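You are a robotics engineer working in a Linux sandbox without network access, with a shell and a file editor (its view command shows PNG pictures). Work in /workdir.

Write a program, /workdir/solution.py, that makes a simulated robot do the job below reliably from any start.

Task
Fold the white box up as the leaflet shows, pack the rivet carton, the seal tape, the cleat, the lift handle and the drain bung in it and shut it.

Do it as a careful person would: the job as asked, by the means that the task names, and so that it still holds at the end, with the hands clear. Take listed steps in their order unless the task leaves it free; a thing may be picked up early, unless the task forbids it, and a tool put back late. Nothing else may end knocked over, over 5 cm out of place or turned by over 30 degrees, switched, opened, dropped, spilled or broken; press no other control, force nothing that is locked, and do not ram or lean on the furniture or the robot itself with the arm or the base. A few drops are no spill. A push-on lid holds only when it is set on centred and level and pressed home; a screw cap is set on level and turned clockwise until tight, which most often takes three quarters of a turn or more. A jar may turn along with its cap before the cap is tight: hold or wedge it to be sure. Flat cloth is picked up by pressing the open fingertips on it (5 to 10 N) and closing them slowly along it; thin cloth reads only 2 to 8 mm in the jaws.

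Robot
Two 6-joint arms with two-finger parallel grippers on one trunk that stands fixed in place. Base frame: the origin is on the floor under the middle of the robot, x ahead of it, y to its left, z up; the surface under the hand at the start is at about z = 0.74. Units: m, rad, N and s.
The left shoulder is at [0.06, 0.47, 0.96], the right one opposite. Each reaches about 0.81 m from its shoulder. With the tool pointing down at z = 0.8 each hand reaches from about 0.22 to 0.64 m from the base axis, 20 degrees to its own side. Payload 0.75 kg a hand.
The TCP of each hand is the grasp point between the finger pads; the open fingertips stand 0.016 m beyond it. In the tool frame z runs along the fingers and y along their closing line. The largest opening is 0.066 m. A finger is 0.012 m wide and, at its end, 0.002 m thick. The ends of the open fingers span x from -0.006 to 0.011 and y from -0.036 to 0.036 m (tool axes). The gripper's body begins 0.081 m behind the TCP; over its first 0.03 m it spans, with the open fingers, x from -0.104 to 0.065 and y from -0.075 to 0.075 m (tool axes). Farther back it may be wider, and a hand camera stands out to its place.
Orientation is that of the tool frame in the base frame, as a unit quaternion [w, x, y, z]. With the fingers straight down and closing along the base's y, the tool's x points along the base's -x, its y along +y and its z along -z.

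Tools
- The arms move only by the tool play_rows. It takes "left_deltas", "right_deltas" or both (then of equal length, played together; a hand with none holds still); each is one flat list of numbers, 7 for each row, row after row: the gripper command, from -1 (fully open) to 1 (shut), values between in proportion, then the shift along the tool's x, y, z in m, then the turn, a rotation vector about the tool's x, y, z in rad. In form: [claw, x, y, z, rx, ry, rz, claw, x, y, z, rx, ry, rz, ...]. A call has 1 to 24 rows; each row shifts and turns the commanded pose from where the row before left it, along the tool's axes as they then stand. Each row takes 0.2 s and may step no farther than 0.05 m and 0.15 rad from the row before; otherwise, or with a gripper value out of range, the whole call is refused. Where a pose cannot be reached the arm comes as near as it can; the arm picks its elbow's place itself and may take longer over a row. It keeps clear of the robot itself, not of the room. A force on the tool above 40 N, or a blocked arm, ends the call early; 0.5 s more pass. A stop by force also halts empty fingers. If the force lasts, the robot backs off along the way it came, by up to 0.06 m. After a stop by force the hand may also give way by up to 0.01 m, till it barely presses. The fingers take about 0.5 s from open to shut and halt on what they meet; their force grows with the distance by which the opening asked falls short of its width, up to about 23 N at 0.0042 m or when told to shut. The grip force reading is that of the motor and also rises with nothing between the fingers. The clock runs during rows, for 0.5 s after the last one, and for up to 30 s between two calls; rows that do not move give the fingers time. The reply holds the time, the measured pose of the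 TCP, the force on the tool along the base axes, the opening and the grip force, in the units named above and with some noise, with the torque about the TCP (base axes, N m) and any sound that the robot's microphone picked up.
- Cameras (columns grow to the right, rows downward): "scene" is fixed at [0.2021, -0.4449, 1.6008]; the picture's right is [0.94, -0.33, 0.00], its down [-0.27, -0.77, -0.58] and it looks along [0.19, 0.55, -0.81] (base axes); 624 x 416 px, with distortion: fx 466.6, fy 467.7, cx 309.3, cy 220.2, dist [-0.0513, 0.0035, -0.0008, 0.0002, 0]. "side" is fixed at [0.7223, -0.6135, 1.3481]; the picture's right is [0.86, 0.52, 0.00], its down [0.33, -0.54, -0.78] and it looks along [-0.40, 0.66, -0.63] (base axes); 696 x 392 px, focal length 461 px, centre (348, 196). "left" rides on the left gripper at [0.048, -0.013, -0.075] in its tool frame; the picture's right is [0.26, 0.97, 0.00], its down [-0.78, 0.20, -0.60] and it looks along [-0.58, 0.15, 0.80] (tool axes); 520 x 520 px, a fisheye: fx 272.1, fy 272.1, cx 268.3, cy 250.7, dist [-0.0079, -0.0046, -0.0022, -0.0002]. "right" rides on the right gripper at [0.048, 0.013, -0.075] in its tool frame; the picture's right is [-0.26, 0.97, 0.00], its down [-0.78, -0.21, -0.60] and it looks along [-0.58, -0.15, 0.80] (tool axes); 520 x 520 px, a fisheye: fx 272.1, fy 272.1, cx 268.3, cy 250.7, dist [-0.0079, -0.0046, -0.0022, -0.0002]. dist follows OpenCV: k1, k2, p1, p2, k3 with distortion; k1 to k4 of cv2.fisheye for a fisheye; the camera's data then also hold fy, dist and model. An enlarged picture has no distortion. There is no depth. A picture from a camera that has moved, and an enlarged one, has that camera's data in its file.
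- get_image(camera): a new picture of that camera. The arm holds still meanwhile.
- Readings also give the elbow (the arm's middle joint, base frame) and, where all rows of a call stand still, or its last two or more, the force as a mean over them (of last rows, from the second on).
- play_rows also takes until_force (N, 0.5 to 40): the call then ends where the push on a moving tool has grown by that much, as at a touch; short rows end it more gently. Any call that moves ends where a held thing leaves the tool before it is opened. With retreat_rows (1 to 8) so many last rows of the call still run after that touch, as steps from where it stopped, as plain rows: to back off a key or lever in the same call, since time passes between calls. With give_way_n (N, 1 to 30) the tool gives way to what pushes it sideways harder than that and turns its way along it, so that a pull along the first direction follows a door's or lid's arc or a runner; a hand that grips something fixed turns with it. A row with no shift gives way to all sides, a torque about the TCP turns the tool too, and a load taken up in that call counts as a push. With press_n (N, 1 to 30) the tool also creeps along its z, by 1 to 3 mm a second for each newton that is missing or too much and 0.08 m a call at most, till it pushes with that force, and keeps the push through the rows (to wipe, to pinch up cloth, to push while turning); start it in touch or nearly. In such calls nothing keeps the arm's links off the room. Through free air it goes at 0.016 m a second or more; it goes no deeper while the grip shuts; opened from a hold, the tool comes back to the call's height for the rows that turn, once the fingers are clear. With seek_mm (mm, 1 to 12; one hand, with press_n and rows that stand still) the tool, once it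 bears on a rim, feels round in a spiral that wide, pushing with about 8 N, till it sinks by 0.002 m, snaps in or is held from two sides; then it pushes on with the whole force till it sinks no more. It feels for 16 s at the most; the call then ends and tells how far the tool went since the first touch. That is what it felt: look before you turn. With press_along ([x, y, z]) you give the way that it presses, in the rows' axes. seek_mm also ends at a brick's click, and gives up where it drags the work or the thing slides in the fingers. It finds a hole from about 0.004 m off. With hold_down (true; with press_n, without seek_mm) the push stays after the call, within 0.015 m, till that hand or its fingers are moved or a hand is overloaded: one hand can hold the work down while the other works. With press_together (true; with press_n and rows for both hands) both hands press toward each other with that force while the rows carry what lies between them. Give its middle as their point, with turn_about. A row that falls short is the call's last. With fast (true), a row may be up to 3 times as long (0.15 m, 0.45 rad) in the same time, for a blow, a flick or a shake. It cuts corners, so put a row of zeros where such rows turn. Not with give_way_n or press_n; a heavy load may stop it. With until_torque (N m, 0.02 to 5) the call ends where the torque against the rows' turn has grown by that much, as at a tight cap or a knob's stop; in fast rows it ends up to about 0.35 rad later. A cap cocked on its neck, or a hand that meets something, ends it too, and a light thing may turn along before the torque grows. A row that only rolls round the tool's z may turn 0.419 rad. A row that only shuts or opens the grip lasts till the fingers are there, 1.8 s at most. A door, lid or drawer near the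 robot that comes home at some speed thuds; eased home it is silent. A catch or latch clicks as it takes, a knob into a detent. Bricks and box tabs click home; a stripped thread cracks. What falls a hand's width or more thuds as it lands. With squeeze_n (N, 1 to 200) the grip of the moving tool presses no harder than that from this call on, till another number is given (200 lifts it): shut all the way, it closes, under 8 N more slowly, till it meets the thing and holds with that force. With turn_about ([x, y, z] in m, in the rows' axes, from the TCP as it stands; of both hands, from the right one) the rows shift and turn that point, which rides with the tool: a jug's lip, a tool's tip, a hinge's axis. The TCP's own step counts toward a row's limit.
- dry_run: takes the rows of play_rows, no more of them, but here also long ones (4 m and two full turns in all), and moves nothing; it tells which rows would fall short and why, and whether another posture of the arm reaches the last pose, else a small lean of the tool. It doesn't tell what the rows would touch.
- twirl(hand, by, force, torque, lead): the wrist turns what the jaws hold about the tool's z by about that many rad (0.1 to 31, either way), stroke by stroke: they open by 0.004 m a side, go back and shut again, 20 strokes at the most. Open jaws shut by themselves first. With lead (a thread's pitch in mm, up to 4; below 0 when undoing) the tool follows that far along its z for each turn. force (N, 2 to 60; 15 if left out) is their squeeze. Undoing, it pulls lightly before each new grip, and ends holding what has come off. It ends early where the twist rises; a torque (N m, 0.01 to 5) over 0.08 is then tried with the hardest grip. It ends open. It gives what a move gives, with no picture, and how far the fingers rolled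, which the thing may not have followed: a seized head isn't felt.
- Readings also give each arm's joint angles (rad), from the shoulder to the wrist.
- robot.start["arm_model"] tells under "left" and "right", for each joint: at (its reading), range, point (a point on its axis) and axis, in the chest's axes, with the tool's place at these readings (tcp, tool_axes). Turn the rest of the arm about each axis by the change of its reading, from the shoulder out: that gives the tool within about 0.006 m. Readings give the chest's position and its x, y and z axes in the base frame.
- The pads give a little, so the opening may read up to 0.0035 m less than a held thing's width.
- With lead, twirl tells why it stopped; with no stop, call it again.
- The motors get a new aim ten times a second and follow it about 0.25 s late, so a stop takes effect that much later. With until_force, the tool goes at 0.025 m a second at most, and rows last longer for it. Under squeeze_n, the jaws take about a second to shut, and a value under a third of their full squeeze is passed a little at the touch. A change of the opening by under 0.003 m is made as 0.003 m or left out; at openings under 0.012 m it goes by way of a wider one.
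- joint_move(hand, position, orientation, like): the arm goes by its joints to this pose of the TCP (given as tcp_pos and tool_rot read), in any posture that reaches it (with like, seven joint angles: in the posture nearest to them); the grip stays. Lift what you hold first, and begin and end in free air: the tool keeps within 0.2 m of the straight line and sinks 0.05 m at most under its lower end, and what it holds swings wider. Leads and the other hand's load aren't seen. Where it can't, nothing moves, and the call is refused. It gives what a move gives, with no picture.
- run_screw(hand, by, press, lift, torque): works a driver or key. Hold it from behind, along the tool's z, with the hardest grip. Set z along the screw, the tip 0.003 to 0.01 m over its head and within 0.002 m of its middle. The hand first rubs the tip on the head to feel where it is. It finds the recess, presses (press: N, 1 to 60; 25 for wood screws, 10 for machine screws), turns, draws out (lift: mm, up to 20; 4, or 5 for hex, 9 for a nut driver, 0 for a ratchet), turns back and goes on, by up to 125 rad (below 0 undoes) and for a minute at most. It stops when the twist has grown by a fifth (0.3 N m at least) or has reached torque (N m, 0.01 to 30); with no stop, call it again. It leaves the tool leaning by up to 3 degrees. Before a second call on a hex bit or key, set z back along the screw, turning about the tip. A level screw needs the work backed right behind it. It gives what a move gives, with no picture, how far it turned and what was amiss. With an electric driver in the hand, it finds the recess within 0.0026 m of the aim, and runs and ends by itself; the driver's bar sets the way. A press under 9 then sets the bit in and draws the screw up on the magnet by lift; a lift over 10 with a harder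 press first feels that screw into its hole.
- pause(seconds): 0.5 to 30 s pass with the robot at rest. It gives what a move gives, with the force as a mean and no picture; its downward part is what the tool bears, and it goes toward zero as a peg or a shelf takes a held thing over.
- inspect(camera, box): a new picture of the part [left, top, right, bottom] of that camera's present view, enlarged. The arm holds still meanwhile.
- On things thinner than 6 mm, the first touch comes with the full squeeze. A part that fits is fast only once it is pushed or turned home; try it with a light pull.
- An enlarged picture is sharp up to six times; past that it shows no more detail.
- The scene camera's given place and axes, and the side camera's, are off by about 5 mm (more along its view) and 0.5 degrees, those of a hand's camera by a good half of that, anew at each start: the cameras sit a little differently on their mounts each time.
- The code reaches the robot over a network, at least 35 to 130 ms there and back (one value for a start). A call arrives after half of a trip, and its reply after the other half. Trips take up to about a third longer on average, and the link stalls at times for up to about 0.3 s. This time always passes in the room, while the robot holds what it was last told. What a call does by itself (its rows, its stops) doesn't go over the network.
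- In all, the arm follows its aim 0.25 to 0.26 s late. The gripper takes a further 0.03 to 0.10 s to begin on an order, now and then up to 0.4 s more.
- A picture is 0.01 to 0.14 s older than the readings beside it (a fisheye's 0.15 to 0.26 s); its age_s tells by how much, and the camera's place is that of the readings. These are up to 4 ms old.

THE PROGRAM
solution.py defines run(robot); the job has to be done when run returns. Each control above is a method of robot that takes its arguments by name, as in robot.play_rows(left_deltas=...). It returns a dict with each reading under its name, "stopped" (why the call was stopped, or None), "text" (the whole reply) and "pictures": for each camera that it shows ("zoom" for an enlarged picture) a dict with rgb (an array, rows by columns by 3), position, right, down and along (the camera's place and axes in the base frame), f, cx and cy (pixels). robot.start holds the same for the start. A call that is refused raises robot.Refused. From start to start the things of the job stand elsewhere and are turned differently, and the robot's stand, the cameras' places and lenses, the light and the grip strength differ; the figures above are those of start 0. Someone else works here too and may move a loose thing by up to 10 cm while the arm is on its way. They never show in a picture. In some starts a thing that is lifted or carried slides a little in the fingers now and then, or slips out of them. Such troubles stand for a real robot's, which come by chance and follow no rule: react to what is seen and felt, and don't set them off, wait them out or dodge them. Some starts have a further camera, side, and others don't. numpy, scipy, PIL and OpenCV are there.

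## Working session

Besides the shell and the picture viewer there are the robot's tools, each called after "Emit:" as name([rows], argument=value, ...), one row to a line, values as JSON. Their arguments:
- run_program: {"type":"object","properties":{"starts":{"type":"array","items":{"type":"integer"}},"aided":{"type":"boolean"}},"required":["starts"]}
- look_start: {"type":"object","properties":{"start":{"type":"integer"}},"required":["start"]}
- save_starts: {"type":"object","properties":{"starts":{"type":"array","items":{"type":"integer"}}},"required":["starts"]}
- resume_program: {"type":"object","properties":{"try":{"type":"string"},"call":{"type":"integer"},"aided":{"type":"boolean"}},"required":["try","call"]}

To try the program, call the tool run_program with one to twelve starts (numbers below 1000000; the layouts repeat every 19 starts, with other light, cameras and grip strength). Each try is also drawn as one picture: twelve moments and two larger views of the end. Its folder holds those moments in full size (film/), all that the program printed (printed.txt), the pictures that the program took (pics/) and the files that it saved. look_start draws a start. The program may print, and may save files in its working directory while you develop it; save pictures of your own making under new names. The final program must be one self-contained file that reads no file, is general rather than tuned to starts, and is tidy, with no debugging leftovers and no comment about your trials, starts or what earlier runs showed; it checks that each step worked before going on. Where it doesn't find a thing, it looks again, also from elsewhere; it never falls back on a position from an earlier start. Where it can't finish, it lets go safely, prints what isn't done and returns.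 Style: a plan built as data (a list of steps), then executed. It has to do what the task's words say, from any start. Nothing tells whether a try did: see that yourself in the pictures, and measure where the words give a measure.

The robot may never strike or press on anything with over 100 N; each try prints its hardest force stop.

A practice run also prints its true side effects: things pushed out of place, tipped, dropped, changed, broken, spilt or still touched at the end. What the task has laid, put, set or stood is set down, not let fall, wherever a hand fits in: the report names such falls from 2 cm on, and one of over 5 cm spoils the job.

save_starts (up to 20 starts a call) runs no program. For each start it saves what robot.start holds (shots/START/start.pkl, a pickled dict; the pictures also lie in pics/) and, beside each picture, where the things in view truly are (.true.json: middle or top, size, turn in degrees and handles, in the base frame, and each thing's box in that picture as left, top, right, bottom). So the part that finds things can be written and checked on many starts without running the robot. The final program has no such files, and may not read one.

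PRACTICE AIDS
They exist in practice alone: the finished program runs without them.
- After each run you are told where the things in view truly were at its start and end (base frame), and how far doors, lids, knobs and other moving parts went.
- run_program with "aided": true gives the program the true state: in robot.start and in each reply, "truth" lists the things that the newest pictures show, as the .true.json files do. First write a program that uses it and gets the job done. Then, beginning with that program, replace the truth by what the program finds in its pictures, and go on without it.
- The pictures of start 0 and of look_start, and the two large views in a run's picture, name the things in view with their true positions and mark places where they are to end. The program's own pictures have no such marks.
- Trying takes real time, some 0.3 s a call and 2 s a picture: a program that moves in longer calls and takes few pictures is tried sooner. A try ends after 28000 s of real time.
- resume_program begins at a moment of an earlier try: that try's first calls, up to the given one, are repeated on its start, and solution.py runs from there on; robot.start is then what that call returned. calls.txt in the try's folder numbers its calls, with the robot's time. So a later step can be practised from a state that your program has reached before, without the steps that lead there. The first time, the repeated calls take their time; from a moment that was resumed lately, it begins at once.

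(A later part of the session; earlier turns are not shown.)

```bash
cd /workdir; cat > /tmp/ld.py <<'E'
exec(open('/tmp/ur.py').read())
import sys,os,functools
from multiprocessing import Pool
load=functools.lru_cache(4)(load)
def margin(box,views):
    firm = np.flatnonzero(~CARRIED[EDGE_PANEL][:, [INDEX['back']]].any(1)); seek_place(box, views, .025, .175, firm)
    pick, corners = np.flatnonzero(CARRIED[EDGE_PANEL, INDEX["back"]]), OUTLINES[INDEX["lid"]]
    ring = np.linspace(corners, np.roll(corners, -1, 0), 20).reshape(-1, 2)
    rings = [np.c_[ring + k * (ring - corners.mean(0)), np.zeros(len(ring))] for k in (0, 0.26)]
    def score(a):
        b=box.copy({"back": a[0], "lid": np.clip(a[1] - a[0], 0, 94)}); t = b.frames()[0][INDEX["lid"]]
        rim, beyond = (p @ t[:3, :3].T + t[:3, 3] for p in rings)
        return np.sum([(v.evidence(b, pick), np.sum(v.stray(beyond, 0.002)), - 3 * v.stray(rim, 0.004).sum()) for v in views],0)
    A=[(b,s) for b in (72,76,80,84,88) for s in range(140,183,2)]
    return A,np.array([score(a) for a in A])
def job(run):
    try: j,log=load(run)
    except Exception as e: return []
    R=[]
    for n,e in log.items():
        if 'watch' in e and e['watch'][1] and set(e['watch'][1])=={'back','lid'}:
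            b,V,loose,es=watch_at(run,n); tb,seen=true_box(es,b)
            if not b.locked: a=b.angles.copy(); b.lock(); b.angles=a
            if 'lid' in seen: R.append((run,n,len(V),tb['back'],tb['back']+tb['lid'],*margin(b,V)))
    return R
if __name__=='__main__':
    R=[]
    for run,ns,p,t in (('144_start427',(692,693,694),(0.313,0.203,0),170),('154_start409',(618,619,620),(.34,.093,-11),181)):
        rig,view=unaided(run); R.append((run,ns[-1],3,87,t,*margin(tray(*p,back=88,lid=92,flap=88,near_wing=93,far_wing=93),[view(n) for n in ns])))
    runs=[d.split('/')[-2] for d in sorted(glob.glob('/workdir/runs/1??_*/log.pkl')+glob.glob('/workdir/runs/0[6789]?_*/log.pkl'))]
    R+=sum(Pool(2).map(job,runs,1),[]); pickle.dump(R,open('/tmp/lid.pkl','wb'))
E
python3 /tmp/ld.py; cat > /tmp/ld2.py <<'E'
import pickle,numpy as np
R=pickle.load(open('/tmp/lid.pkl','rb')); O=[]
for run,n,k,back,tot,A,S in R:
    A=np.array(A); s=S.sum(1); o=np.flatnonzero(A[:,1]<170); c=np.flatnonzero(A[:,1]>=176); i=o[s[o].argmax()]; j=c[s[c].argmax()]
    O.append((round(s[i]-s[j]),run,n,k,round(back),round(tot),A[i],S[i].round(),S[j].round()))
O.sort(key=lambda a:-a[0]); print(len(O))
for o in O[:16]+[o for o in O[16:] if o[5]<176]: print(*o)
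E
python3 /tmp/ld2.py
```

```text
69
43 094_start241 564 3 88 181 [ 80 162] [ 94. 104. -27.] [29. 99. -0.]
25 154_start409 620 3 87 181 [ 80 162] [ 93. 105. -29.] [ 38. 107.   0.]
17 144_start427 694 3 87 170 [ 84 168] [ 22. 115.  -6.] [21. 93.  0.]
16 099_start266 537 3 88 181 [ 88 162] [ 55. 135. -33.] [ 18. 123.   0.]
13 108_start321 544 3 88 182 [ 88 156] [ 63. 101. -27.] [ 20. 103.   0.]
10 100_start287 573 3 88 181 [ 88 160] [ 76. 117. -29.] [ 33. 121.   0.]
3 100_start301 586 3 88 183 [ 84 168] [ 40. 151.  -5.] [ 35. 150.  -0.]
-1 100_start290 576 3 88 181 [ 84 168] [ 50. 156. -19.] [ 30. 158.   0.]
-6 099_start284 570 3 88 181 [ 84 168] [ 52. 125. -22.] [ 40. 121.   0.]
-7 100_start293 505 3 88 181 [ 84 168] [ 41. 125. -13.] [ 34. 127.   0.]
-11 108_start316 597 3 88 182 [ 88 158] [ 94.  84. -60.] [34. 94.  0.]
-12 098_start252 554 3 88 181 [ 80 168] [ 48. 135. -17.] [ 42. 136.   0.]
-14 079_start2 565 3 88 183 [ 84 168] [ 39.  95. -14.] [ 34. 101.   0.]
-18 142_start390 562 3 88 181 [ 80 168] [ 20. 120.  -5.] [ 34. 120.   0.]
-20 095_start242 645 3 88 181 [ 76 162] [ 78.  76. -61.] [33. 80.  0.]
-24 102_start312 793 3 88 182 [ 80 168] [17. 97. -9.] [ 26. 103.   0.]
-28 082_start132 556 3 88 140 [ 76 168] [ 11.  68. -27.] [ 9. 71.  0.]
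```

```bash
cd /workdir; cat > /tmp/ld3.py <<'E'
exec(open('/tmp/ur.py').read())
import sys,os,functools,inspect
from multiprocessing import Pool
load=functools.lru_cache(4)(load)
src=open('/workdir/dev/vision.py').read(); src=src[src.index('def seek_lid'):src.index('def table_grid')]
def job(run):
    try: j,log=load(run)
    except Exception as e: return []
    R=[]
    for n,e in log.items():
        if 'watch' in e and e['watch'][1] and 'lid' in e['watch'][1]:
            out=[]
            for w in (3,7):
                exec(src.replace('- 3 * v.stray',f'- {w} * v.stray'),globals())
                b,V,loose,es=watch_at(run,n); tb,seen=true_box(es,b); prior=b['back']+b['lid']
                if not b.locked: a=b.angles.copy(); b.lock(); b.angles=a
                locate(b,V,.025 if len(loose)==2 else .13,loose); out.append((round(b['back']),round(b['back']+b['lid'])))
            if 'lid' in seen: R.append((run,n,len(V),round(prior),(round(tb['back']),round(tb['back']+tb['lid'])),*out))
    return R
if __name__=='__main__':
    runs=[d.split('/')[-2] for d in sorted(glob.glob('/workdir/runs/1??_*/log.pkl')+glob.glob('/workdir/runs/0[6789]?_*/log.pkl'))]
    R=sum(Pool(2).map(job,runs,1),[]); print(len(R))
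    for r in R:
        if r[4][1]<176 or min(r[5][1],r[6][1])<174: print(*r)
E
python3 /tmp/ld3.py
```

```text
95
068_start1 502 4 38 (38, 37) (28, 40) (28, 40)
068_start1 547 4 88 (50, 98) (92, 118) (92, 118)
068_start1 555 4 88 (81, 98) (92, 92) (92, 92)
079_start132 553 4 88 (48, 88) (44, 88) (44, 88)
079_start132 590 4 88 (49, 89) (48, 90) (48, 90)
079_start132 627 4 88 (49, 90) (48, 92) (48, 92)
079_start132 664 4 88 (49, 92) (48, 92) (48, 92)
079_start28 565 4 88 (50, 89) (48, 88) (48, 88)
079_start28 601 4 88 (50, 91) (52, 90) (52, 90)
080_start132 566 4 88 (49, 91) (44, 92) (44, 92)
080_start132 612 4 88 (49, 92) (48, 92) (48, 92)
080_start132 658 4 88 (50, 93) (52, 92) (52, 92)
080_start132 704 4 88 (50, 95) (48, 96) (48, 96)
082_start132 556 3 180 (88, 140) (56, 100) (56, 100)
094_start241 564 3 180 (88, 181) (80, 162) (80, 164)
098_start258 688 4 88 (49, 94) (48, 96) (48, 96)
098_start258 712 4 96 (48, 97) (20, 56) (20, 58)
098_start258 733 4 56 (20, 29) (20, 24) (20, 22)
098_start258 757 4 88 (50, 71) (24, 30) (20, 32)
099_start284 570 3 180 (88, 181) (88, 172) (92, 172)
100_start290 576 3 180 (88, 181) (88, 172) (88, 174)
100_start293 505 3 180 (88, 181) (88, 172) (92, 174)
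100_start298 551 3 180 (88, 181) (88, 172) (88, 174)
100_start301 586 3 180 (88, 183) (88, 172) (88, 172)
108_start321 544 3 180 (88, 182) (88, 156) (84, 178)
108_start321 555 4 156 (88, 182) (80, 172) (92, 174)
```

```bash
cd /workdir; sed -i 's/for w in (3,7)/for w in (3,10)/' /tmp/ld3.py; python3 /tmp/ld3.py | awk '$7$8!=$9$10'; python3 - <<'E'
exec(open('dev/ed.py').read())
ed('vision','- 3 * v.stray(rim, 0.004)','- 10 * v.stray(rim, 0.004)')
E
sed -i 's/,m,s,np.round/,m.sum(),s.sum(),np.round/' /tmp/sp3.py; cat >> /tmp/sp3.py <<'E'
rig,view=unaided('144_start427'); V=[view(n) for n in (692,693,694)]
b=tray(0.313,0.203,0,back=88,lid=92,flap=88,near_wing=93,far_wing=93); locate(b,V,.025,dict.fromkeys(('back','lid'),(0,95)))
print(np.round(b.lid_angles),[[splayed(b,W,n) for n in ('near wing','far wing')] for W in (V,V[:2])])
E
python3 /tmp/sp3.py
```

```text
094_start241 564 3 180 (88, 181) (80, 162) (92, 180)
098_start258 712 4 96 (48, 97) (20, 56) (20, 58)
098_start258 733 4 56 (20, 29) (20, 24) (20, 22)
098_start258 757 4 88 (50, 71) (24, 30) (20, 32)
099_start284 570 3 180 (88, 181) (88, 172) (92, 172)
100_start290 576 3 180 (88, 181) (88, 172) (88, 174)
100_start293 505 3 180 (88, 181) (88, 172) (92, 174)
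100_start298 551 3 180 (88, 181) (88, 172) (92, 178)
108_start321 544 3 180 (88, 182) (88, 156) (84, 178)
108_start321 555 4 156 (88, 182) (80, 172) (92, 174)
[0.34 0.09] 142 290 [88. 92. 88.] [False, False]
[0.34 0.09] 146 304 [88. 88. 88.] [False, False]
[0.34 0.09] 143 292 [92. 86. 88.] [False, False]
[0.34 0.09] 165 327 [88. 86. 88.] [False, False]
[0.34 0.09] 146 304 [88. 88. 88.] [False, False]
[88. 82. 88.] [[True, False], [True, False]]
```

```bash
cd /workdir; ls runs/154_start409/pics/*.png | xargs -n1 basename | awk -F_ '$1>340 && $1<480' | sed 's/.png//' | tr '\n' ' '
```

```text
342_zoom 343_left 344_zoom 352_zoom 353_left 354_zoom 356_zoom 357_left 358_zoom 364_zoom 365_left 366_zoom 378_zoom 379_left 380_zoom 383_zoom 384_right 385_zoom 392_zoom 393_left 394_zoom 401_zoom 402_left 403_zoom 405_zoom 406_left 407_zoom 413_zoom 414_left 415_zoom 421_left 423_right 424_zoom 425_right 426_left 427_zoom 429_zoom 430_right 431_zoom 439_zoom 440_left 441_zoom 447_zoom 448_left 449_zoom 451_zoom 452_left 453_zoom 461_zoom 462_left 463_zoom 472_zoom 473_left 474_zoom 478_right 
```

```bash
cd /workdir; python3 dev/mont.py 5 330 runs/154_start409/pics/{405,406,413,414,415,424,426,440,447,448}*.png
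```

```text
(no output)
```

View /workdir/pics/a.png

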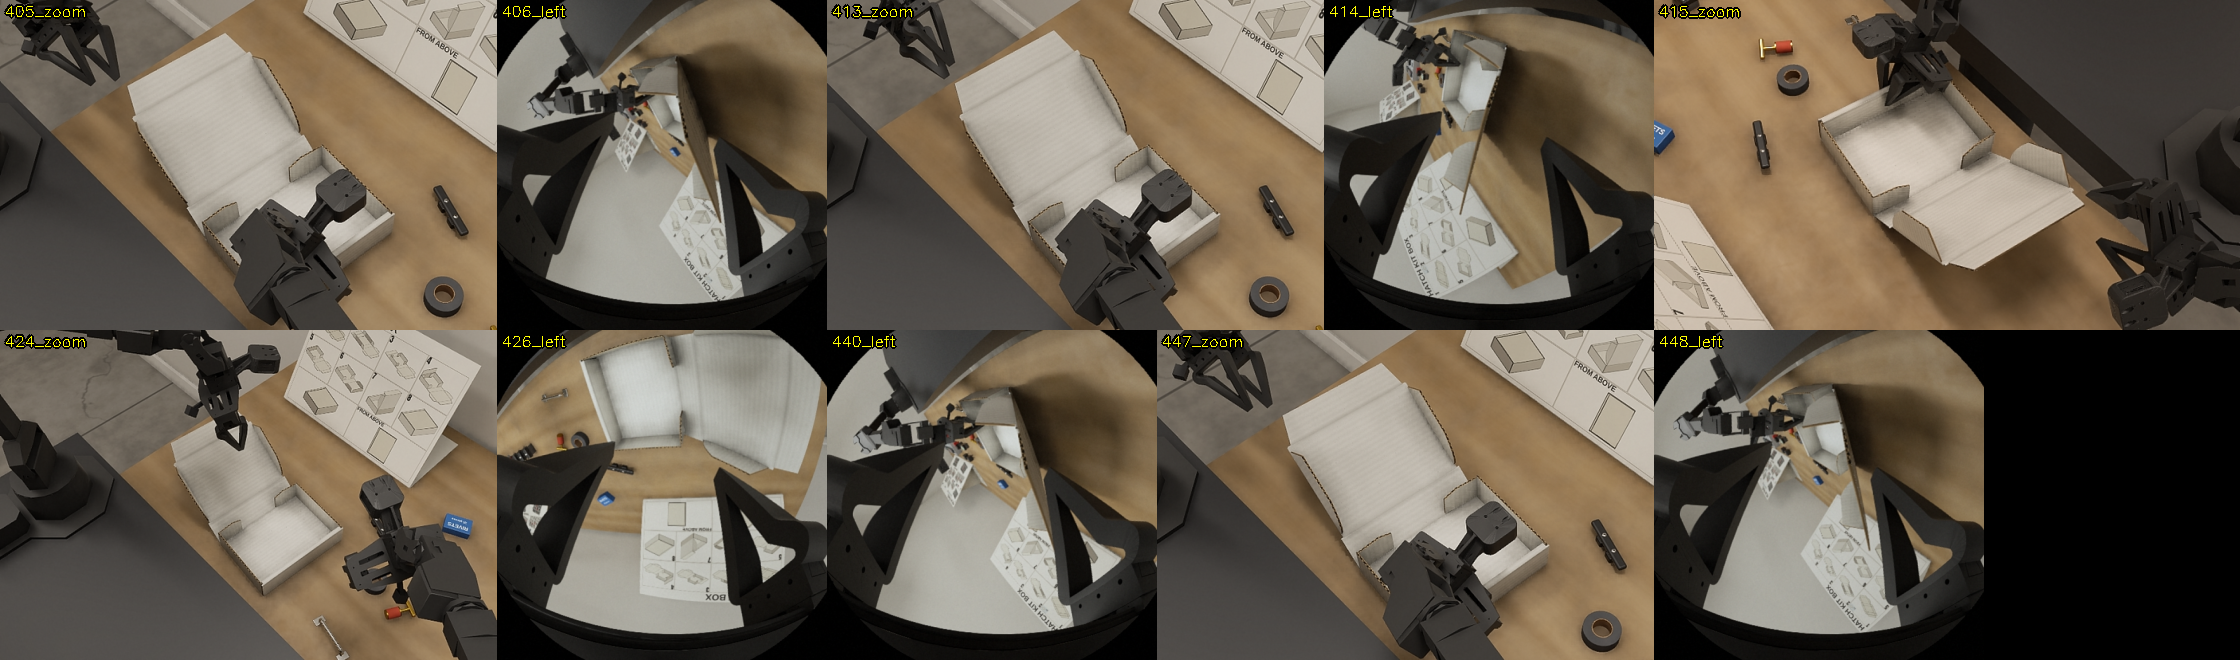

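```bash
cd /workdir; grep -n "def wing_pinch" -A18 dev/moves.py; grep -h " wing | l" runs/1[0-5]?_*/out.txt | awk '{print $2}' | sort | uniq -c; for r in runs/14[5-9]_* runs/15[0-3]_*; do echo $r; grep -h "wing | l\|TROUBLE\|nw=" $r/out.txt | cut -c1-130 | head -8; done
```

```text
174:def wing_pinch(box, s, steps, out=0):
175-    """One finger on the wing's edge, the other behind the lid; each step is the wing's angle and the jaws' skew."""
176-    name, path = SIDES[s] + " wing", []
177-    for angle, skew in steps:
178-        along, across = polar(42, 180 - angle - skew)
179-        gap = across + 3 + (along + 7 * np.sign(skew)) * np.tan(np.radians(skew))
180-        path.append(grip(box.copy({name: 180 - skew}), name, (96.5 + along - out) * s, 225, 8 * s - 90, 1,
181-                         gap, gap / 2 - across - 1.5))
182-    return path
183-
184-
185-def side_grip(box, s, tilt=0):
186-    return at(box, (101.5 * s, -15, 24), lean(tilt, -90), -90, 0)
187-
188-
189-def floor_pin(box):
190-    return pin(box, 0, 36, 25, -90, 18, 28, 0)
191-
192-
     25 far
     31 near
runs/145_start427
runs/146_start427
runs/147_start427
runs/149_start292
    seen 348 304/536 back~37 off[ 2 -2]0 far=90 ffe=90 front=90 inner=88(93) near=90 nfe=90 nw=75 top=92(87)
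351 near wing | l [-54.3 194.2  92.9] e[ 1.7  0.9 -0.5] F[-2.7 -0.6  2.4] g13.3
    seen 357 321/550 back~38 nw~59 off[ 3 -4]-0 inner=88(93) nw=60 top=92(87)
  TROUBLE 357 crease the near wing - the wing does not stay square ['crease_wing']
    seen 370 587/1141 back~37 nw~59 off[ 4 -4]-0 back=38 fw=95 inner=88(93) nw=60 top=91(87)
    seen 391 393/672 back~41 nw~76 off[ 3 -5]0 nw=78 top=91(87)
399 near wing | l [-54.7 190.3  96.8] e[ 1.2  0.5 -0.9] F[-1.8  0.   0.4] g12.2
    pic 400 off[ 1 -3]0 nw=167
runs/150_start292
    seen 348 306/539 back~37 off[ 2 -3]0 far=90 ffe=90 front=90 inner=88(93) nbe=86 near=90 nfe=90 nw=75 top=92(87)
runs/151_start292
    seen 348 322/562 back~38 off[ 3 -3]0 far=90 ffe=90 front=90 inner=88(93) nbe=86 near=90 nfe=90 nw=75 top=92(87)
351 near wing | l [-61.  193.9  92.5] e[-0.1  0.7 -1.2] F[-2.3  0.8  1. ] g12.9
    pic 352 off[ 1 -2]0 nw=166
    seen 357 316/557 back~36 nw~94 off[ 3 -3]-0 inner=88(93) nw=95 top=92(87)
runs/152_start280
runs/153_start256grep: runs/145_start427/out.txt: No such file or directory
grep: runs/146_start427/out.txt: No such file or directory
grep: runs/147_start427/out.txt: No such file or directory
```

```bash
cd /workdir; python3 dev/final.py; cp solution.py /tmp/solution_156.py; rm -rf /tmp/dev_156; cp -r dev /tmp/dev_156; diff /tmp/solution_154.py solution.py
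```

```text
undefined set()
unused []
2281 lines; longest 133
490c490
<         seen = sum(v.evidence(tried(angles), pick) + np.sum(v.stray(beyond, 0.002) - 3 * v.stray(rim, 0.004)) for v in views)
---
>         seen = sum(v.evidence(tried(angles), pick) + np.sum(v.stray(beyond, 0.002) - 10 * v.stray(rim, 0.004)) for v in views)
1302a1303,1307
> def side_pins(box):
>     """How the right hand holds the blank while a side is pushed over, and a way that takes less reach."""
>     return [{"right": front_pins(box)[0]}, {"right": pin(box, -10, -117, 44, 76, 16)}]
> 
> 
1305c1310
<     return {"left": [side_push(box, s, 19, 10), side_push(box, s, 150)], "right": front_pins(box)[0]}
---
>     return {"left": [side_push(box, s, 19, 10), side_push(box, s, 150)]} | side_pins(box)[0]
1827c1832
<         self.hold(front_pins(self.box)[0])
---
>         self.hold(rig.roomiest(side_pins(self.box), 0)["right"])
```

Emit:
run_program(starts=[446,415,416,417,418,419])

```text
start 446: the program ran to its end; ended at 1134 s after 638 calls; force stops 0; side effects: none; picture: runs/157_start446/film.png
truly, at the start (base frame, m): white box middle [0.275, 0.279, 0.741], turned -27.0 degrees; rivet carton middle [0.364, -0.12, 0.75], turned 20.0 degrees; white box inside top [0.276, 0.28, 0.743], turned -27.0 degrees; seal tape middle [0.525, -0.033, 0.749], turned 166.0 degrees; cleat middle [0.623, 0.073, 0.749], turned -3.0 degrees; lift handle middle [0.476, 0.068, 0.75], turned 15.0 degrees; drain bung middle [0.353, 0.027, 0.75], turned 4.0 degrees; lamp rocker middle [0.32, -0.18, 0.759], turned -87.0 degrees; voltmeter middle [0.405, -0.195, 0.754], turned -86.0 degrees; white box right side middle [0.388, 0.222, 0.741], turned to 0.0 degrees (shut 90.0,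 open 0.0); lamp rocker middle [0.32, -0.236, 0.759], turned -94.0 degrees; white box right back ear middle [0.433, 0.312, 0.741], turned to 0.0 degrees (shut 90.0, open 0.0); cube relay middle [0.48, -0.205, 0.758], turned -85.0 degrees; white box right front ear middle [0.342, 0.13, 0.741], turned to -0.0 degrees (shut 90.0, open 0.0); white box back wall middle [0.321, 0.369, 0.741], turned to -0.0 degrees (shut 90.0, open 0.0); power outlet barrel middle [0.405, -0.27, 0.76], turned -90.0 degrees
truly, at the end (base frame, m): white box middle [0.347, 0.195, 0.741], turned 16.0 degrees; white box inside top [0.346, 0.197, 0.743], turned 16.0 degrees; seal tape middle [0.334, 0.164, 0.752], turned -121.0 degrees; cleat middle [0.283, 0.18, 0.752], turned 106.0 degrees; lift handle middle [0.411, 0.217, 0.753], turned -74.0 degrees; drain bung middle [0.316, 0.218, 0.753], turned 106.0 degrees; horn rocker middle [0.32, -0.348, 0.759], turned -92.0 degrees; lamp rocker middle [0.32, -0.292, 0.759], turned -88.0 degrees; main switch grip middle [0.405, -0.338, 0.756], turned -96.0 degrees; lamp rocker middle [0.32, -0.236, 0.759], turned -94.0 degrees; power outlet barrel middle [0.405, -0.27, 0.76], turned -90.0 degrees; white box back wall middle [0.326, 0.27, 0.766], turned to 87.5 degrees (shut 90.0, open 0.0); white box left back ear middle [0.255, 0.246, 0.766], turned to 89.4 degrees (shut 90.0, open 0.0); white box right back ear middle [0.398, 0.286, 0.766], turned to 89.4 degrees (shut 90.0, open 0.0); white box lid middle [0.345, 0.202, 0.789], turned to 93.7 degrees (shut 90.0, open 0.0); lamp rocker middle [0.32, -0.18, 0.759], turned -87.0 degrees
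truly, parts that move: white box right side turns from 90 (shut) to 0 (open) degrees: 0 at the start, 0 to 150.2 on the way, 89.8 at the end; white box right back ear turns from 90 (shut) to 0 (open) degrees: 0 at the start, -34.7 to 153.1 on the way, 89.4 at the end; white box right front ear turns from 90 (shut) to 0 (open) degrees: -0 at the start, -34.3 to 151.8 on the way, 89.6 at the end; white box back wall turns from 90 (shut) to 0 (open) degrees: -0 at the start, -1 to 90.5 on the way, 87.5 at the end; white box left back ear turns from 90 (shut) to 0 (open) degrees: 0 at the start, -28.8 to 154.6 on the way, 89.4 at the end; white box left lid wing turns from 90 (shut) to 0 (open) degrees: 0 at the start, 0 to 164.5 on the way, 93 at the end; white box lid turns from 90 (shut) to 0 (open) degrees: 0 at the start, -8.1 to 93.7 on the way, 93.7 at the end; white box right lid wing turns from 90 (shut) to 0 (open) degrees: 0 at the start, 0 to 166.3 on the way, 94.8 at the end
Done: find the blank and the things
Done: fold the far side up
Done: fold the near side up
Done: fold the near back ear in
Done: fold the far back ear in
Done: fold the far front ear in
Done: fold the near front ear in
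Done: raise the front wall
Done: roll the inner wall over
Done: press the tabs home
Done: lift the lid off the table
Done: fold the far wing
Done: crease the far wing
Done: fold the near wing
Done: crease the near wing
Done: fold the flap
Done: bring the tray near the things
Done: pack the rivet carton
Done: pack the seal tape
Done: pack the cleat
Done: pack the lift handle
Done: pack the drain bung
Done: shut the lid
Done: take the hands away

start 415: the program ran to its end; ended at 955 s after 539 calls; force stops 0; side effects: none; picture: runs/157_start415/film.png
truly, at the start (base frame, m): white box middle [0.38, 0.1, 0.741], turned -15.0 degrees; rivet carton middle [0.636, -0.178, 0.75], turned 83.0 degrees; white box inside top [0.38, 0.101, 0.743], turned -15.0 degrees; seal tape middle [0.312, -0.163, 0.749], turned -89.0 degrees; cleat middle [0.502, -0.126, 0.749], turned 120.0 degrees; lift handle middle [0.607, -0.09, 0.75], turned 157.0 degrees; drain bung middle [0.421, -0.116, 0.75], turned 7.0 degrees; lamp rocker middle [0.37, -0.33, 0.759], turned -87.0 degrees; voltmeter middle [0.455, -0.345, 0.754], turned -86.0 degrees; lamp rocker middle [0.37, -0.386, 0.759], turned -94.0 degrees; white box left side middle [0.258, 0.132, 0.741], turned to 0.0 degrees (shut 90.0, open 0.0); white box back wall middle [0.406, 0.198, 0.741], turned to -0.0 degrees (shut 90.0, open 0.0); white box front wall middle [0.354, 0.002, 0.741], turned to -0.0 degrees (shut 90.0, open 0.0); cube relay middle [0.53, -0.355, 0.758], turned -85.0 degrees; power outlet barrel middle [0.455, -0.42, 0.76], turned -90.0 degrees; white box left back ear middle [0.284, 0.229, 0.741], turned to 0.0 degrees (shut 90.0, open 0.0)
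truly, at the end (base frame, m): white box middle [0.344, 0.078, 0.741], turned -12.0 degrees; white box inside top [0.344, 0.08, 0.743], turned -12.0 degrees; seal tape middle [0.316, 0.06, 0.752], turned 130.0 degrees; cleat middle [0.281, 0.09, 0.752], turned 78.0 degrees; lift handle middle [0.409, 0.061, 0.753], turned -102.0 degrees; drain bung middle [0.328, 0.115, 0.753], turned 76.0 degrees; lamp rocker middle [0.37, -0.386, 0.759], turned -94.0 degrees; lamp rocker middle [0.37, -0.442, 0.759], turned -88.0 degrees; lamp rocker middle [0.37, -0.33, 0.759], turned -87.0 degrees; horn rocker middle [0.37, -0.498, 0.759], turned -92.0 degrees; power outlet barrel middle [0.455, -0.42, 0.76], turned -90.0 degrees; voltmeter middle [0.455, -0.345, 0.754], turned -86.0 degrees; main switch grip middle [0.455, -0.488, 0.756], turned -96.0 degrees; cube relay middle [0.53, -0.421, 0.758], turned -93.0 degrees; cube relay middle [0.53, -0.355, 0.758], turned -85.0 degrees; white box left back ear middle [0.287, 0.166, 0.766], turned to 89.4 degrees (shut 90.0, open 0.0)
truly, parts that move: white box left side turns from 90 (shut) to 0 (open) degrees: 0 at the start, 0 to 147.7 on the way, 89.4 at the end; white box back wall turns from 90 (shut) to 0 (open) degrees: -0 at the start, -1 to 90.5 on the way, 87.5 at the end; white box front wall turns from 90 (shut) to 0 (open) degrees: -0 at the start, -2.5 to 90.6 on the way, 89.4 at the end; white box left back ear turns from 90 (shut) to 0 (open) degrees: 0 at the start, -26.6 to 154.4 on the way, 89.4 at the end; white box left lid wing turns from 90 (shut) to 0 (open) degrees: 0 at the start, 0 to 165.2 on the way, 93.7 at the end; white box lid turns from 90 (shut) to 0 (open) degrees: 0 at the start, -7.3 to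 93.1 on the way, 93.1 at the end; white box right back ear turns from 90 (shut) to 0 (open) degrees: 0 at the start, -27.1 to 154.7 on the way, 90.1 at the end; white box right side turns from 90 (shut) to 0 (open) degrees: 0 at the start, 0 to 147.7 on the way, 89.5 at the end
Done: find the blank and the things
Done: fold the far side up
Done: fold the near side up
Done: fold the near back ear in
Done: fold the far back ear in
Done: fold the far front ear in
Done: fold the near front ear in
Done: raise the front wall
Done: roll the inner wall over
Done: press the tabs home
Done: lift the lid off the table
Done: fold the far wing
Done: crease the far wing
Done: fold the near wing
Done: crease the near wing
Done: fold the flap
Done: bring the tray near the things
Done: pack the rivet carton
Done: pack the seal tape
Done: pack the cleat
Done: pack the lift handle
Done: pack the drain bung
Done: shut the lid
Done: take the hands away

start 416: the program ran to its end; ended at 902 s after 496 calls; force stops 0; side effects: none; picture: runs/157_start416/film.png
truly, at the start (base frame, m): white box middle [0.331, 0.182, 0.741], turned 34.0 degrees; rivet carton middle [0.511, -0.04, 0.75], turned 90.0 degrees; white box inside top [0.33, 0.183, 0.743], turned 34.0 degrees; seal tape middle [0.504, -0.235, 0.749], turned 27.0 degrees; cleat middle [0.569, -0.124, 0.749], turned 178.0 degrees; lift handle middle [0.417, -0.061, 0.75], turned 60.0 degrees; drain bung middle [0.411, -0.204, 0.75], turned -23.0 degrees; lamp rocker middle [0.32, -0.33, 0.759], turned -87.0 degrees; voltmeter middle [0.405, -0.345, 0.754], turned -86.0 degrees; cube relay middle [0.48, -0.355, 0.758], turned -85.0 degrees; lamp rocker middle [0.32, -0.386, 0.759], turned -94.0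 degrees; white box left front ear middle [0.283, 0.027, 0.741], turned to -0.0 degrees (shut 90.0, open 0.0); power outlet barrel middle [0.405, -0.42, 0.76], turned -90.0 degrees; white box left side middle [0.226, 0.112, 0.741], turned to 0.0 degrees (shut 90.0, open 0.0); white box inner wall middle [0.418, 0.052, 0.741], turned to -0.0 degrees (shut 90.0, open 0.0); cube relay middle [0.48, -0.421, 0.758], turned -93.0 degrees
truly, at the end (base frame, m): white box middle [0.344, 0.097, 0.741], turned -10.0 degrees; rivet carton middle [0.374, 0.092, 0.753], turned 80.0 degrees; white box inside top [0.345, 0.099, 0.743], turned -10.0 degrees; cleat middle [0.282, 0.111, 0.752], turned -100.0 degrees; lift handle middle [0.412, 0.087, 0.753], turned 81.0 degrees; drain bung middle [0.328, 0.129, 0.753], turned 80.0 degrees; lamp rocker middle [0.32, -0.386, 0.759], turned -94.0 degrees; lamp rocker middle [0.32, -0.442, 0.759], turned -88.0 degrees; lamp rocker middle [0.32, -0.33, 0.759], turned -87.0 degrees; horn rocker middle [0.32, -0.498, 0.759], turned -92.0 degrees; power outlet barrel middle [0.405, -0.42, 0.76], turned -90.0 degrees; voltmeter middle [0.405, -0.345, 0.754], turned -86.0 degrees; main switch grip middle [0.405, -0.488, 0.756], turned -96.0 degrees; cube relay middle [0.48, -0.421, 0.758], turned -93.0 degrees; cube relay middle [0.48, -0.355, 0.758], turned -85.0 degrees; white box left back ear middle [0.284, 0.182, 0.766], turned to 89.4 degrees (shut 90.0, open 0.0)
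truly, parts that move: white box left front ear turns from 90 (shut) to 0 (open) degrees: -0 at the start, -29.4 to 152.6 on the way, 89.6 at the end; white box left side turns from 90 (shut) to 0 (open) degrees: 0 at the start, 0 to 149 on the way, 89.4 at the end; white box inner wall turns from 90 (shut) to 0 (open) degrees: -0 at the start, -0 to 110.7 on the way, 88.6 at the end; white box right lid wing turns from 90 (shut) to 0 (open) degrees: 0 at the start, 0 to 165.3 on the way, 93.9 at the end; white box lid turns from 90 (shut) to 0 (open) degrees: -0 at the start, -8.2 to 94.3 on the way, 94.3 at the end; white box right back ear turns from 90 (shut) to 0 (open) degrees: 0 at the start, -47.2 to 152.9 on the way, 90.1 at the end; white box back wall turns from 90 (shut) to 0 (open) degrees: -0 at the start, -1 to 90.5 on the way, 87.5 at the end; white box right side turns from 90 (shut) to 0 (open) degrees: 0 at the start, 0 to 153.8 on the way, 90 at the end
Done: find the blank and the things
Done: fold the far side up
Done: fold the near side up
Done: fold the near back ear in
Done: fold the far back ear in
Done: fold the far front ear in
Done: fold the near front ear in
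Done: raise the front wall
Done: roll the inner wall over
Done: press the tabs home
Done: lift the lid off the table
Done: fold the far wing
Done: crease the far wing
Done: fold the near wing
Done: crease the near wing
Done: fold the flap
Done: bring the tray near the things
Done: pack the rivet carton
Done: pack the seal tape
Done: pack the cleat
Done: pack the lift handle
Done: pack the drain bung
Done: shut the lid
Done: take the hands away

start 417: the program ran to its end; ended at 932 s after 534 calls; force stops 0; side effects: none; picture: runs/157_start417/film.png
truly, at the start (base frame, m): white box middle [0.362, 0.187, 0.741], turned 16.0 degrees; rivet carton middle [0.283, -0.16, 0.75], turned -20.0 degrees; white box inside top [0.362, 0.188, 0.743], turned 16.0 degrees; seal tape middle [0.555, -0.169, 0.749], turned 166.0 degrees; cleat middle [0.403, -0.036, 0.749], turned -156.0 degrees; lift handle middle [0.431, -0.117, 0.75], turned -31.0 degrees; drain bung middle [0.292, -0.063, 0.75], turned 0.0 degrees; white box front wall middle [0.391, 0.089, 0.741], turned to -0.0 degrees (shut 90.0, open 0.0); white box wall top middle [0.399, 0.063, 0.741], turned to -0.0 degrees (shut 90.0, open 0.0); white box left front ear middle [0.27, 0.053, 0.741], turned to -0.0 degrees (shut 90.0, open 0.0); white box inner wall middle [0.407, 0.036, 0.741], turned to -0.0 degrees (shut 90.0, open 0.0); white box left side middle [0.241, 0.151, 0.741], turned to 0.0 degrees (shut 90.0, open 0.0); white box right front ear middle [0.512, 0.124, 0.741], turned to -0.0 degrees (shut 90.0, open 0.0); white box back wall middle [0.334, 0.284, 0.741], turned to -0.0 degrees (shut 90.0, open 0.0); white box right side middle [0.484, 0.222, 0.741], turned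 to 0.0 degrees (shut 90.0, open 0.0); white box left back ear middle [0.213, 0.248, 0.741], turned to 0.0 degrees (shut 90.0, open 0.0)
truly, at the end (base frame, m): white box middle [0.353, 0.14, 0.741], turned -6.0 degrees; rivet carton middle [0.38, 0.136, 0.753], turned -96.0 degrees; white box inside top [0.353, 0.141, 0.743], turned -6.0 degrees; seal tape middle [0.331, 0.119, 0.752], turned -171.0 degrees; cleat middle [0.287, 0.138, 0.752], turned -96.0 degrees; lift handle middle [0.419, 0.134, 0.753], turned 84.0 degrees; drain bung middle [0.334, 0.177, 0.753], turned 84.0 degrees; lamp rocker middle [0.37, -0.386, 0.759], turned -94.0 degrees; lamp rocker middle [0.37, -0.442, 0.759], turned -88.0 degrees; lamp rocker middle [0.37, -0.33, 0.759], turned -87.0 degrees; horn rocker middle [0.37, -0.498, 0.759], turned -92.0 degrees; power outlet barrel middle [0.455, -0.42, 0.76], turned -90.0 degrees; voltmeter middle [0.455, -0.345, 0.754], turned -86.0 degrees; main switch grip middle [0.455, -0.488, 0.756], turned -96.0 degrees; white box left back ear middle [0.287, 0.221, 0.766], turned to 89.4 degrees (shut 90.0, open 0.0); white box back wall middle [0.361, 0.217, 0.766], turned to 87.5 degrees (shut 90.0, open 0.0)
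truly, parts that move: white box front wall turns from 90 (shut) to 0 (open) degrees: -0 at the start, -1.4 to 90.8 on the way, 89.4 at the end; white box wall top turns from 90 (shut) to 0 (open) degrees: -0 at the start, -0.1 to 97.3 on the way, 88.2 at the end; white box left front ear turns from 90 (shut) to 0 (open) degrees: -0 at the start, -24.8 to 154 on the way, 89.6 at the end; white box inner wall turns from 90 (shut) to 0 (open) degrees: -0 at the start, -0 to 109.6 on the way, 91 at the end; white box left side turns from 90 (shut) to 0 (open) degrees: 0 at the start, 0 to 147.2 on the way, 89 at the end; white box right front ear turns from 90 (shut) to 0 (open) degrees: -0 at the start, -28.7 to 152.2 on the way, 89.6 at the end; white box back wall turns from 90 (shut) to 0 (open) degrees: -0 at the start, -1.1 to 90.5 on the way, 87.5 at the end; white box right side turns from 90 (shut) to 0 (open) degrees: 0 at the start, 0 to 148.7 on the way, 89.9 at the end
Done: find the blank and the things
Done: fold the far side up
Done: fold the near side up
Done: fold the near back ear in
Done: fold the far back ear in
Done: fold the far front ear in
Done: fold the near front ear in
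Done: raise the front wall
Done: roll the inner wall over
Done: press the tabs home
Done: lift the lid off the table
Done: fold the far wing
Done: crease the far wing
Done: fold the near wing
Done: crease the near wing
Done: fold the flap
Done: bring the tray near the things
Done: pack the rivet carton
Done: pack the seal tape
Done: pack the cleat
Done: pack the lift handle
Done: pack the drain bung
Done: shut the lid
Done: take the hands away

start 418: the program ran to its end; ended at 918 s after 518 calls; force stops 0; side effects: none; picture: runs/157_start418/film.png
truly, at the start (base frame, m): white box middle [0.323, 0.141, 0.741], turned -16.0 degrees; rivet carton middle [0.587, -0.137, 0.75], turned -1.0 degrees; white box inside top [0.323, 0.143, 0.743], turned -16.0 degrees; seal tape middle [0.674, -0.138, 0.749], turned 147.0 degrees; cleat middle [0.443, -0.148, 0.749], turned -155.0 degrees; lift handle middle [0.492, -0.263, 0.75], turned 152.0 degrees; drain bung middle [0.324, -0.156, 0.75], turned 24.0 degrees; lamp rocker middle [0.37, -0.33, 0.759], turned -87.0 degrees; white box front wall middle [0.295, 0.044, 0.741], turned to -0.0 degrees (shut 90.0, open 0.0); white box wall top middle [0.287, 0.017, 0.741], turned to -0.0 degrees (shut 90.0, open 0.0); white box right side middle [0.444, 0.106, 0.741], turned to 0.0 degrees (shut 90.0, open 0.0); voltmeter middle [0.455, -0.345, 0.754], turned -86.0 degrees; white box right front ear middle [0.415, 0.007, 0.741], turned to -0.0 degrees (shut 90.0, open 0.0); white box inner wall middle [0.279, -0.009, 0.741], turned to -0.0 degrees (shut 90.0, open 0.0); lamp rocker middle [0.37, -0.386, 0.759], turned -94.0 degrees; white box back wall middle [0.351, 0.238, 0.741], turned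 to -0.0 degrees (shut 90.0, open 0.0)
truly, at the end (base frame, m): white box middle [0.344, 0.083, 0.741], turned -11.0 degrees; rivet carton middle [0.375, 0.078, 0.753], turned 80.0 degrees; white box inside top [0.345, 0.084, 0.743], turned -11.0 degrees; seal tape middle [0.316, 0.058, 0.752], turned 162.0 degrees; cleat middle [0.283, 0.09, 0.752], turned -100.0 degrees; lift handle middle [0.41, 0.073, 0.753], turned -100.0 degrees; drain bung middle [0.326, 0.113, 0.753], turned 80.0 degrees; lamp rocker middle [0.37, -0.386, 0.759], turned -94.0 degrees; lamp rocker middle [0.37, -0.442, 0.759], turned -88.0 degrees; lamp rocker middle [0.37, -0.33, 0.759], turned -87.0 degrees; horn rocker middle [0.37, -0.498, 0.759], turned -92.0 degrees; power outlet barrel middle [0.455, -0.42, 0.76], turned -90.0 degrees; voltmeter middle [0.455, -0.345, 0.754], turned -86.0 degrees; main switch grip middle [0.455, -0.488, 0.756], turned -96.0 degrees; cube relay middle [0.53, -0.421, 0.758], turned -93.0 degrees; cube relay middle [0.53, -0.355, 0.758], turned -85.0 degrees
truly, parts that move: white box front wall turns from 90 (shut) to 0 (open) degrees: -0 at the start, -1.5 to 90.9 on the way, 89.4 at the end; white box wall top turns from 90 (shut) to 0 (open) degrees: -0 at the start, -0.1 to 97.3 on the way, 91 at the end; white box right side turns from 90 (shut) to 0 (open) degrees: 0 at the start, -0.1 to 147.8 on the way, 89.8 at the end; white box right front ear turns from 90 (shut) to 0 (open) degrees: -0 at the start, -26.8 to 151.8 on the way, 89.6 at the end; white box inner wall turns from 90 (shut) to 0 (open) degrees: -0 at the start, -0 to 109.8 on the way, 88.2 at the end; white box back wall turns from 90 (shut) to 0 (open) degrees: -0 at the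 start, -1 to 90.5 on the way, 87.5 at the end; white box left lid wing turns from 90 (shut) to 0 (open) degrees: 0 at the start, 0 to 162.9 on the way, 92.5 at the end; white box lid flap turns from 90 (shut) to 0 (open) degrees: 0 at the start, -10.5 to 116 on the way, 86.1 at the end
Done: find the blank and the things
Done: fold the far side up
Done: fold the near side up
Done: fold the near back ear in
Done: fold the far back ear in
Done: fold the far front ear in
Done: fold the near front ear in
Done: raise the front wall
Done: roll the inner wall over
Done: press the tabs home
Done: lift the lid off the table
Done: fold the far wing
Done: crease the far wing
Done: fold the near wing
Done: crease the near wing
Done: fold the flap
Done: bring the tray near the things
Done: pack the rivet carton
Done: pack the seal tape
Done: pack the cleat
Done: pack the lift handle
Done: pack the drain bung
Done: shut the lid
Done: take the hands away

start 419: the program ran to its end; ended at 1050 s after 615 calls; force stops 0; side effects: none; picture: runs/157_start419/film.png
truly, at the start (base frame, m): white box middle [0.31, 0.175, 0.741], turned -1.0 degrees; rivet carton middle [0.394, -0.08, 0.75], turned -134.0 degrees; white box inside top [0.31, 0.177, 0.743], turned -1.0 degrees; seal tape middle [0.524, -0.23, 0.749], turned -107.0 degrees; cleat middle [0.368, -0.257, 0.749], turned 150.0 degrees; lift handle middle [0.513, -0.061, 0.75], turned 115.0 degrees; drain bung middle [0.295, -0.109, 0.75], turned 32.0 degrees; white box front wall middle [0.308, 0.074, 0.741], turned to -0.0 degrees (shut 90.0, open 0.0); white box wall top middle [0.307, 0.046, 0.741], turned to -0.0 degrees (shut 90.0, open 0.0); white box right side middle [0.436,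 0.173, 0.741], turned to 0.0 degrees (shut 90.0, open 0.0); white box inner wall middle [0.307, 0.019, 0.741], turned to -0.0 degrees (shut 90.0, open 0.0); white box right front ear middle [0.434, 0.071, 0.741], turned to -0.0 degrees (shut 90.0, open 0.0); white box back wall middle [0.311, 0.277, 0.741], turned to -0.0 degrees (shut 90.0, open 0.0); white box left side middle [0.183, 0.177, 0.741], turned to 0.0 degrees (shut 90.0, open 0.0); white box left front ear middle [0.182, 0.075, 0.741], turned to -0.0 degrees (shut 90.0, open 0.0); lamp rocker middle [0.37, -0.33, 0.759], turned -87.0 degrees
truly, at the end (base frame, m): white box middle [0.318, 0.054, 0.741], turned 11.0 degrees; rivet carton middle [0.347, 0.069, 0.753], turned 100.0 degrees; white box inside top [0.318, 0.056, 0.743], turned 11.0 degrees; seal tape middle [0.299, 0.03, 0.752], turned 119.0 degrees; lift handle middle [0.383, 0.07, 0.753], turned 101.0 degrees; lamp rocker middle [0.37, -0.386, 0.759], turned -94.0 degrees; lamp rocker middle [0.37, -0.442, 0.759], turned -88.0 degrees; lamp rocker middle [0.37, -0.33, 0.759], turned -87.0 degrees; horn rocker middle [0.37, -0.498, 0.759], turned -92.0 degrees; power outlet barrel middle [0.455, -0.42, 0.76], turned -90.0 degrees; voltmeter middle [0.455, -0.345, 0.754], turned -86.0 degrees; main switch grip middle [0.455, -0.488, 0.756], turned -96.0 degrees; cube relay middle [0.53, -0.421, 0.758], turned -93.0 degrees; cube relay middle [0.53, -0.355, 0.758], turned -85.0 degrees; white box back wall middle [0.303, 0.13, 0.766], turned to 87.5 degrees (shut 90.0, open 0.0); white box right back ear middle [0.377, 0.14, 0.766], turned to 89.4 degrees (shut 90.0, open 0.0)
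truly, parts that move: white box front wall turns from 90 (shut) to 0 (open) degrees: -0 at the start, -1.5 to 90.6 on the way, 89.4 at the end; white box wall top turns from 90 (shut) to 0 (open) degrees: -0 at the start, -0.1 to 97.4 on the way, 85.2 at the end; white box right side turns from 90 (shut) to 0 (open) degrees: 0 at the start, 0 to 149 on the way, 89.9 at the end; white box inner wall turns from 90 (shut) to 0 (open) degrees: -0 at the start, -0 to 110 on the way, 94 at the end; white box right front ear turns from 90 (shut) to 0 (open) degrees: -0 at the start, -29.7 to 154.9 on the way, 89.6 at the end; white box back wall turns from 90 (shut) to 0 (open) degrees: -0 at the start, -1 to 90.5 on the way, 87.5 at the end; white box left side turns from 90 (shut) to 0 (open) degrees: 0 at the start, 0 to 150.3 on the way, 89.7 at the end; white box left front ear turns from 90 (shut) to 0 (open) degrees: -0 at the start, -34.3 to 154.8 on the way, 89.6 at the end
Done: find the blank and the things
Done: fold the far side up
Done: fold the near side up
Done: fold the near back ear in
Done: fold the far back ear in
Done: fold the far front ear in
Done: fold the near front ear in
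Done: raise the front wall
Done: roll the inner wall over (attempt 2)
Done: press the tabs home
Done: lift the lid off the table
Done: fold the far wing
Done: crease the far wing (attempt 3)
Done: fold the near wing
Done: crease the near wing
Done: fold the flap
Done: bring the tray near the things
Done: pack the rivet carton
Done: pack the seal tape
Done: pack the cleat
Done: pack the lift handle
Done: pack the drain bung
Done: shut the lid
Done: take the hands away
```

```bash
cd /workdir; cat > /tmp/ends.py <<'E'
import sys,glob,cv2,numpy as np
top,bot=[],[]
for d in sorted(glob.glob(f'/workdir/runs/{sys.argv[1]}_start*')):
    t=cv2.resize(cv2.imread(sorted(glob.glob(d+'/pics/*_right.png'))[-1])[0:330,90:420],(300,300)); cv2.putText(t,d.split('start')[1],(5,290),0,.8,(0,0,255),2)
    f=cv2.imread(sorted(glob.glob(d+'/pics/*_left.png'))[-1])[70:400,95:425]; top.append(t); bot.append(cv2.resize(f,(300,300)))
cv2.imwrite('/workdir/pics/a.png',np.vstack([np.hstack(top),np.hstack(bot)]))
E
python3 /tmp/ends.py 157; ls runs/157_start419/pics/*.png | xargs -n1 basename | awk -F_ '$1>240 && $1<480' | sed 's/.png//' | tr '\n' ' '
```

```text
241_zoom 242_left 243_zoom 255_zoom 256_left 257_zoom 263_zoom 264_left 265_zoom 273_zoom 274_left 275_zoom 280_zoom 281_left 282_zoom 298_left 300_right 301_zoom 302_right 303_left 304_zoom 313_zoom 314_left 315_zoom 319_zoom 320_left 321_zoom 341_zoom 342_right 343_zoom 356_zoom 357_right 358_zoom 367_zoom 368_left 369_zoom 377_zoom 378_left 379_zoom 383_zoom 384_left 385_zoom 392_zoom 393_left 394_zoom 396_zoom 397_left 398_zoom 405_zoom 406_left 407_zoom 413_left 415_right 416_zoom 417_right 418_left 419_zoom 422_zoom 423_right 424_zoom 430_zoom 431_left 432_zoom 438_zoom 439_left 440_zoom 447_left 449_right 450_zoom 451_right 452_left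 453_zoom 455_zoom 456_right 457_zoom 462_zoom 463_left 464_zoom 472_zoom 473_left 474_zoom 477_zoom 478_left 479_zoom 
```

View /workdir/pics/a.png

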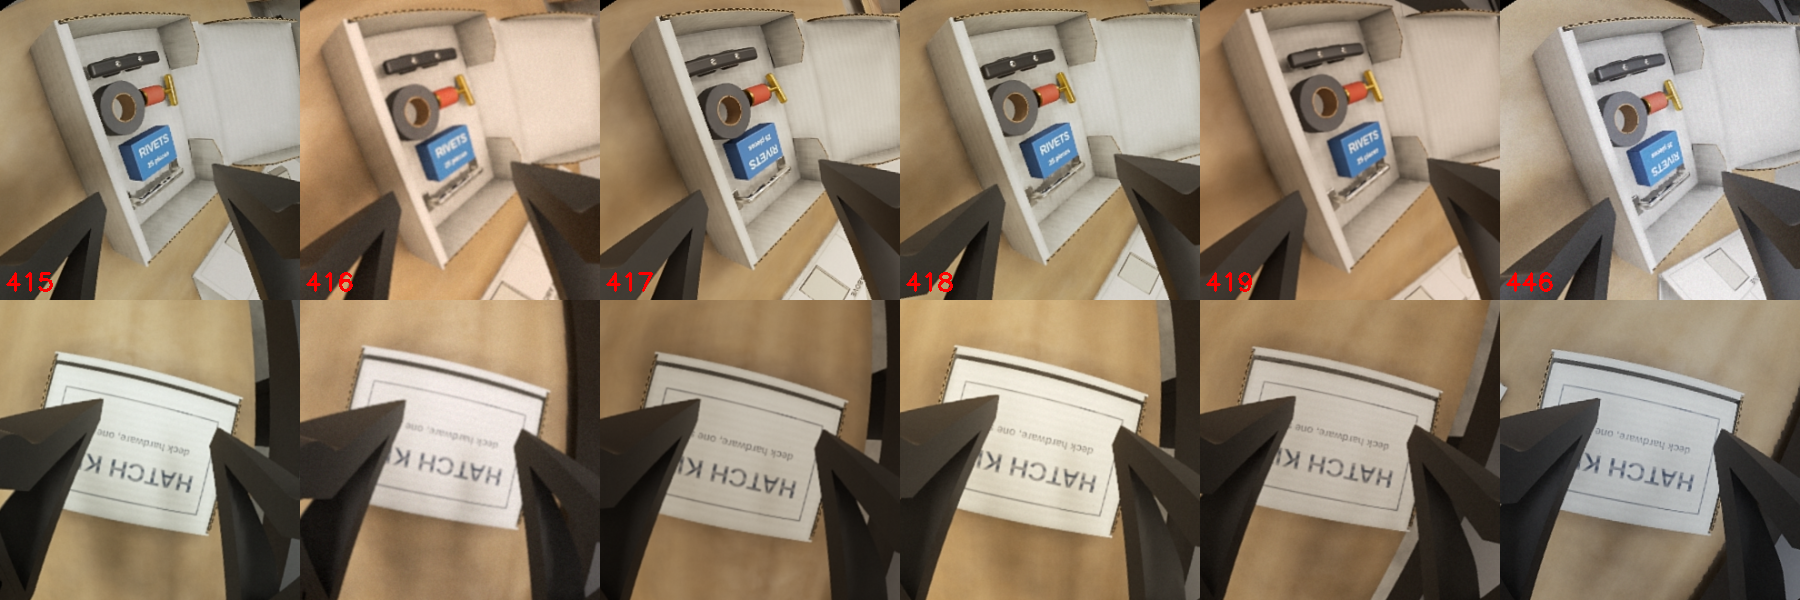

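```bash
cd /workdir; python3 dev/mont.py 6 300 runs/157_start419/pics/{396,397,405,406,430,431,438,439,462,463,472,473}*.png
```

```text
(no output)
```

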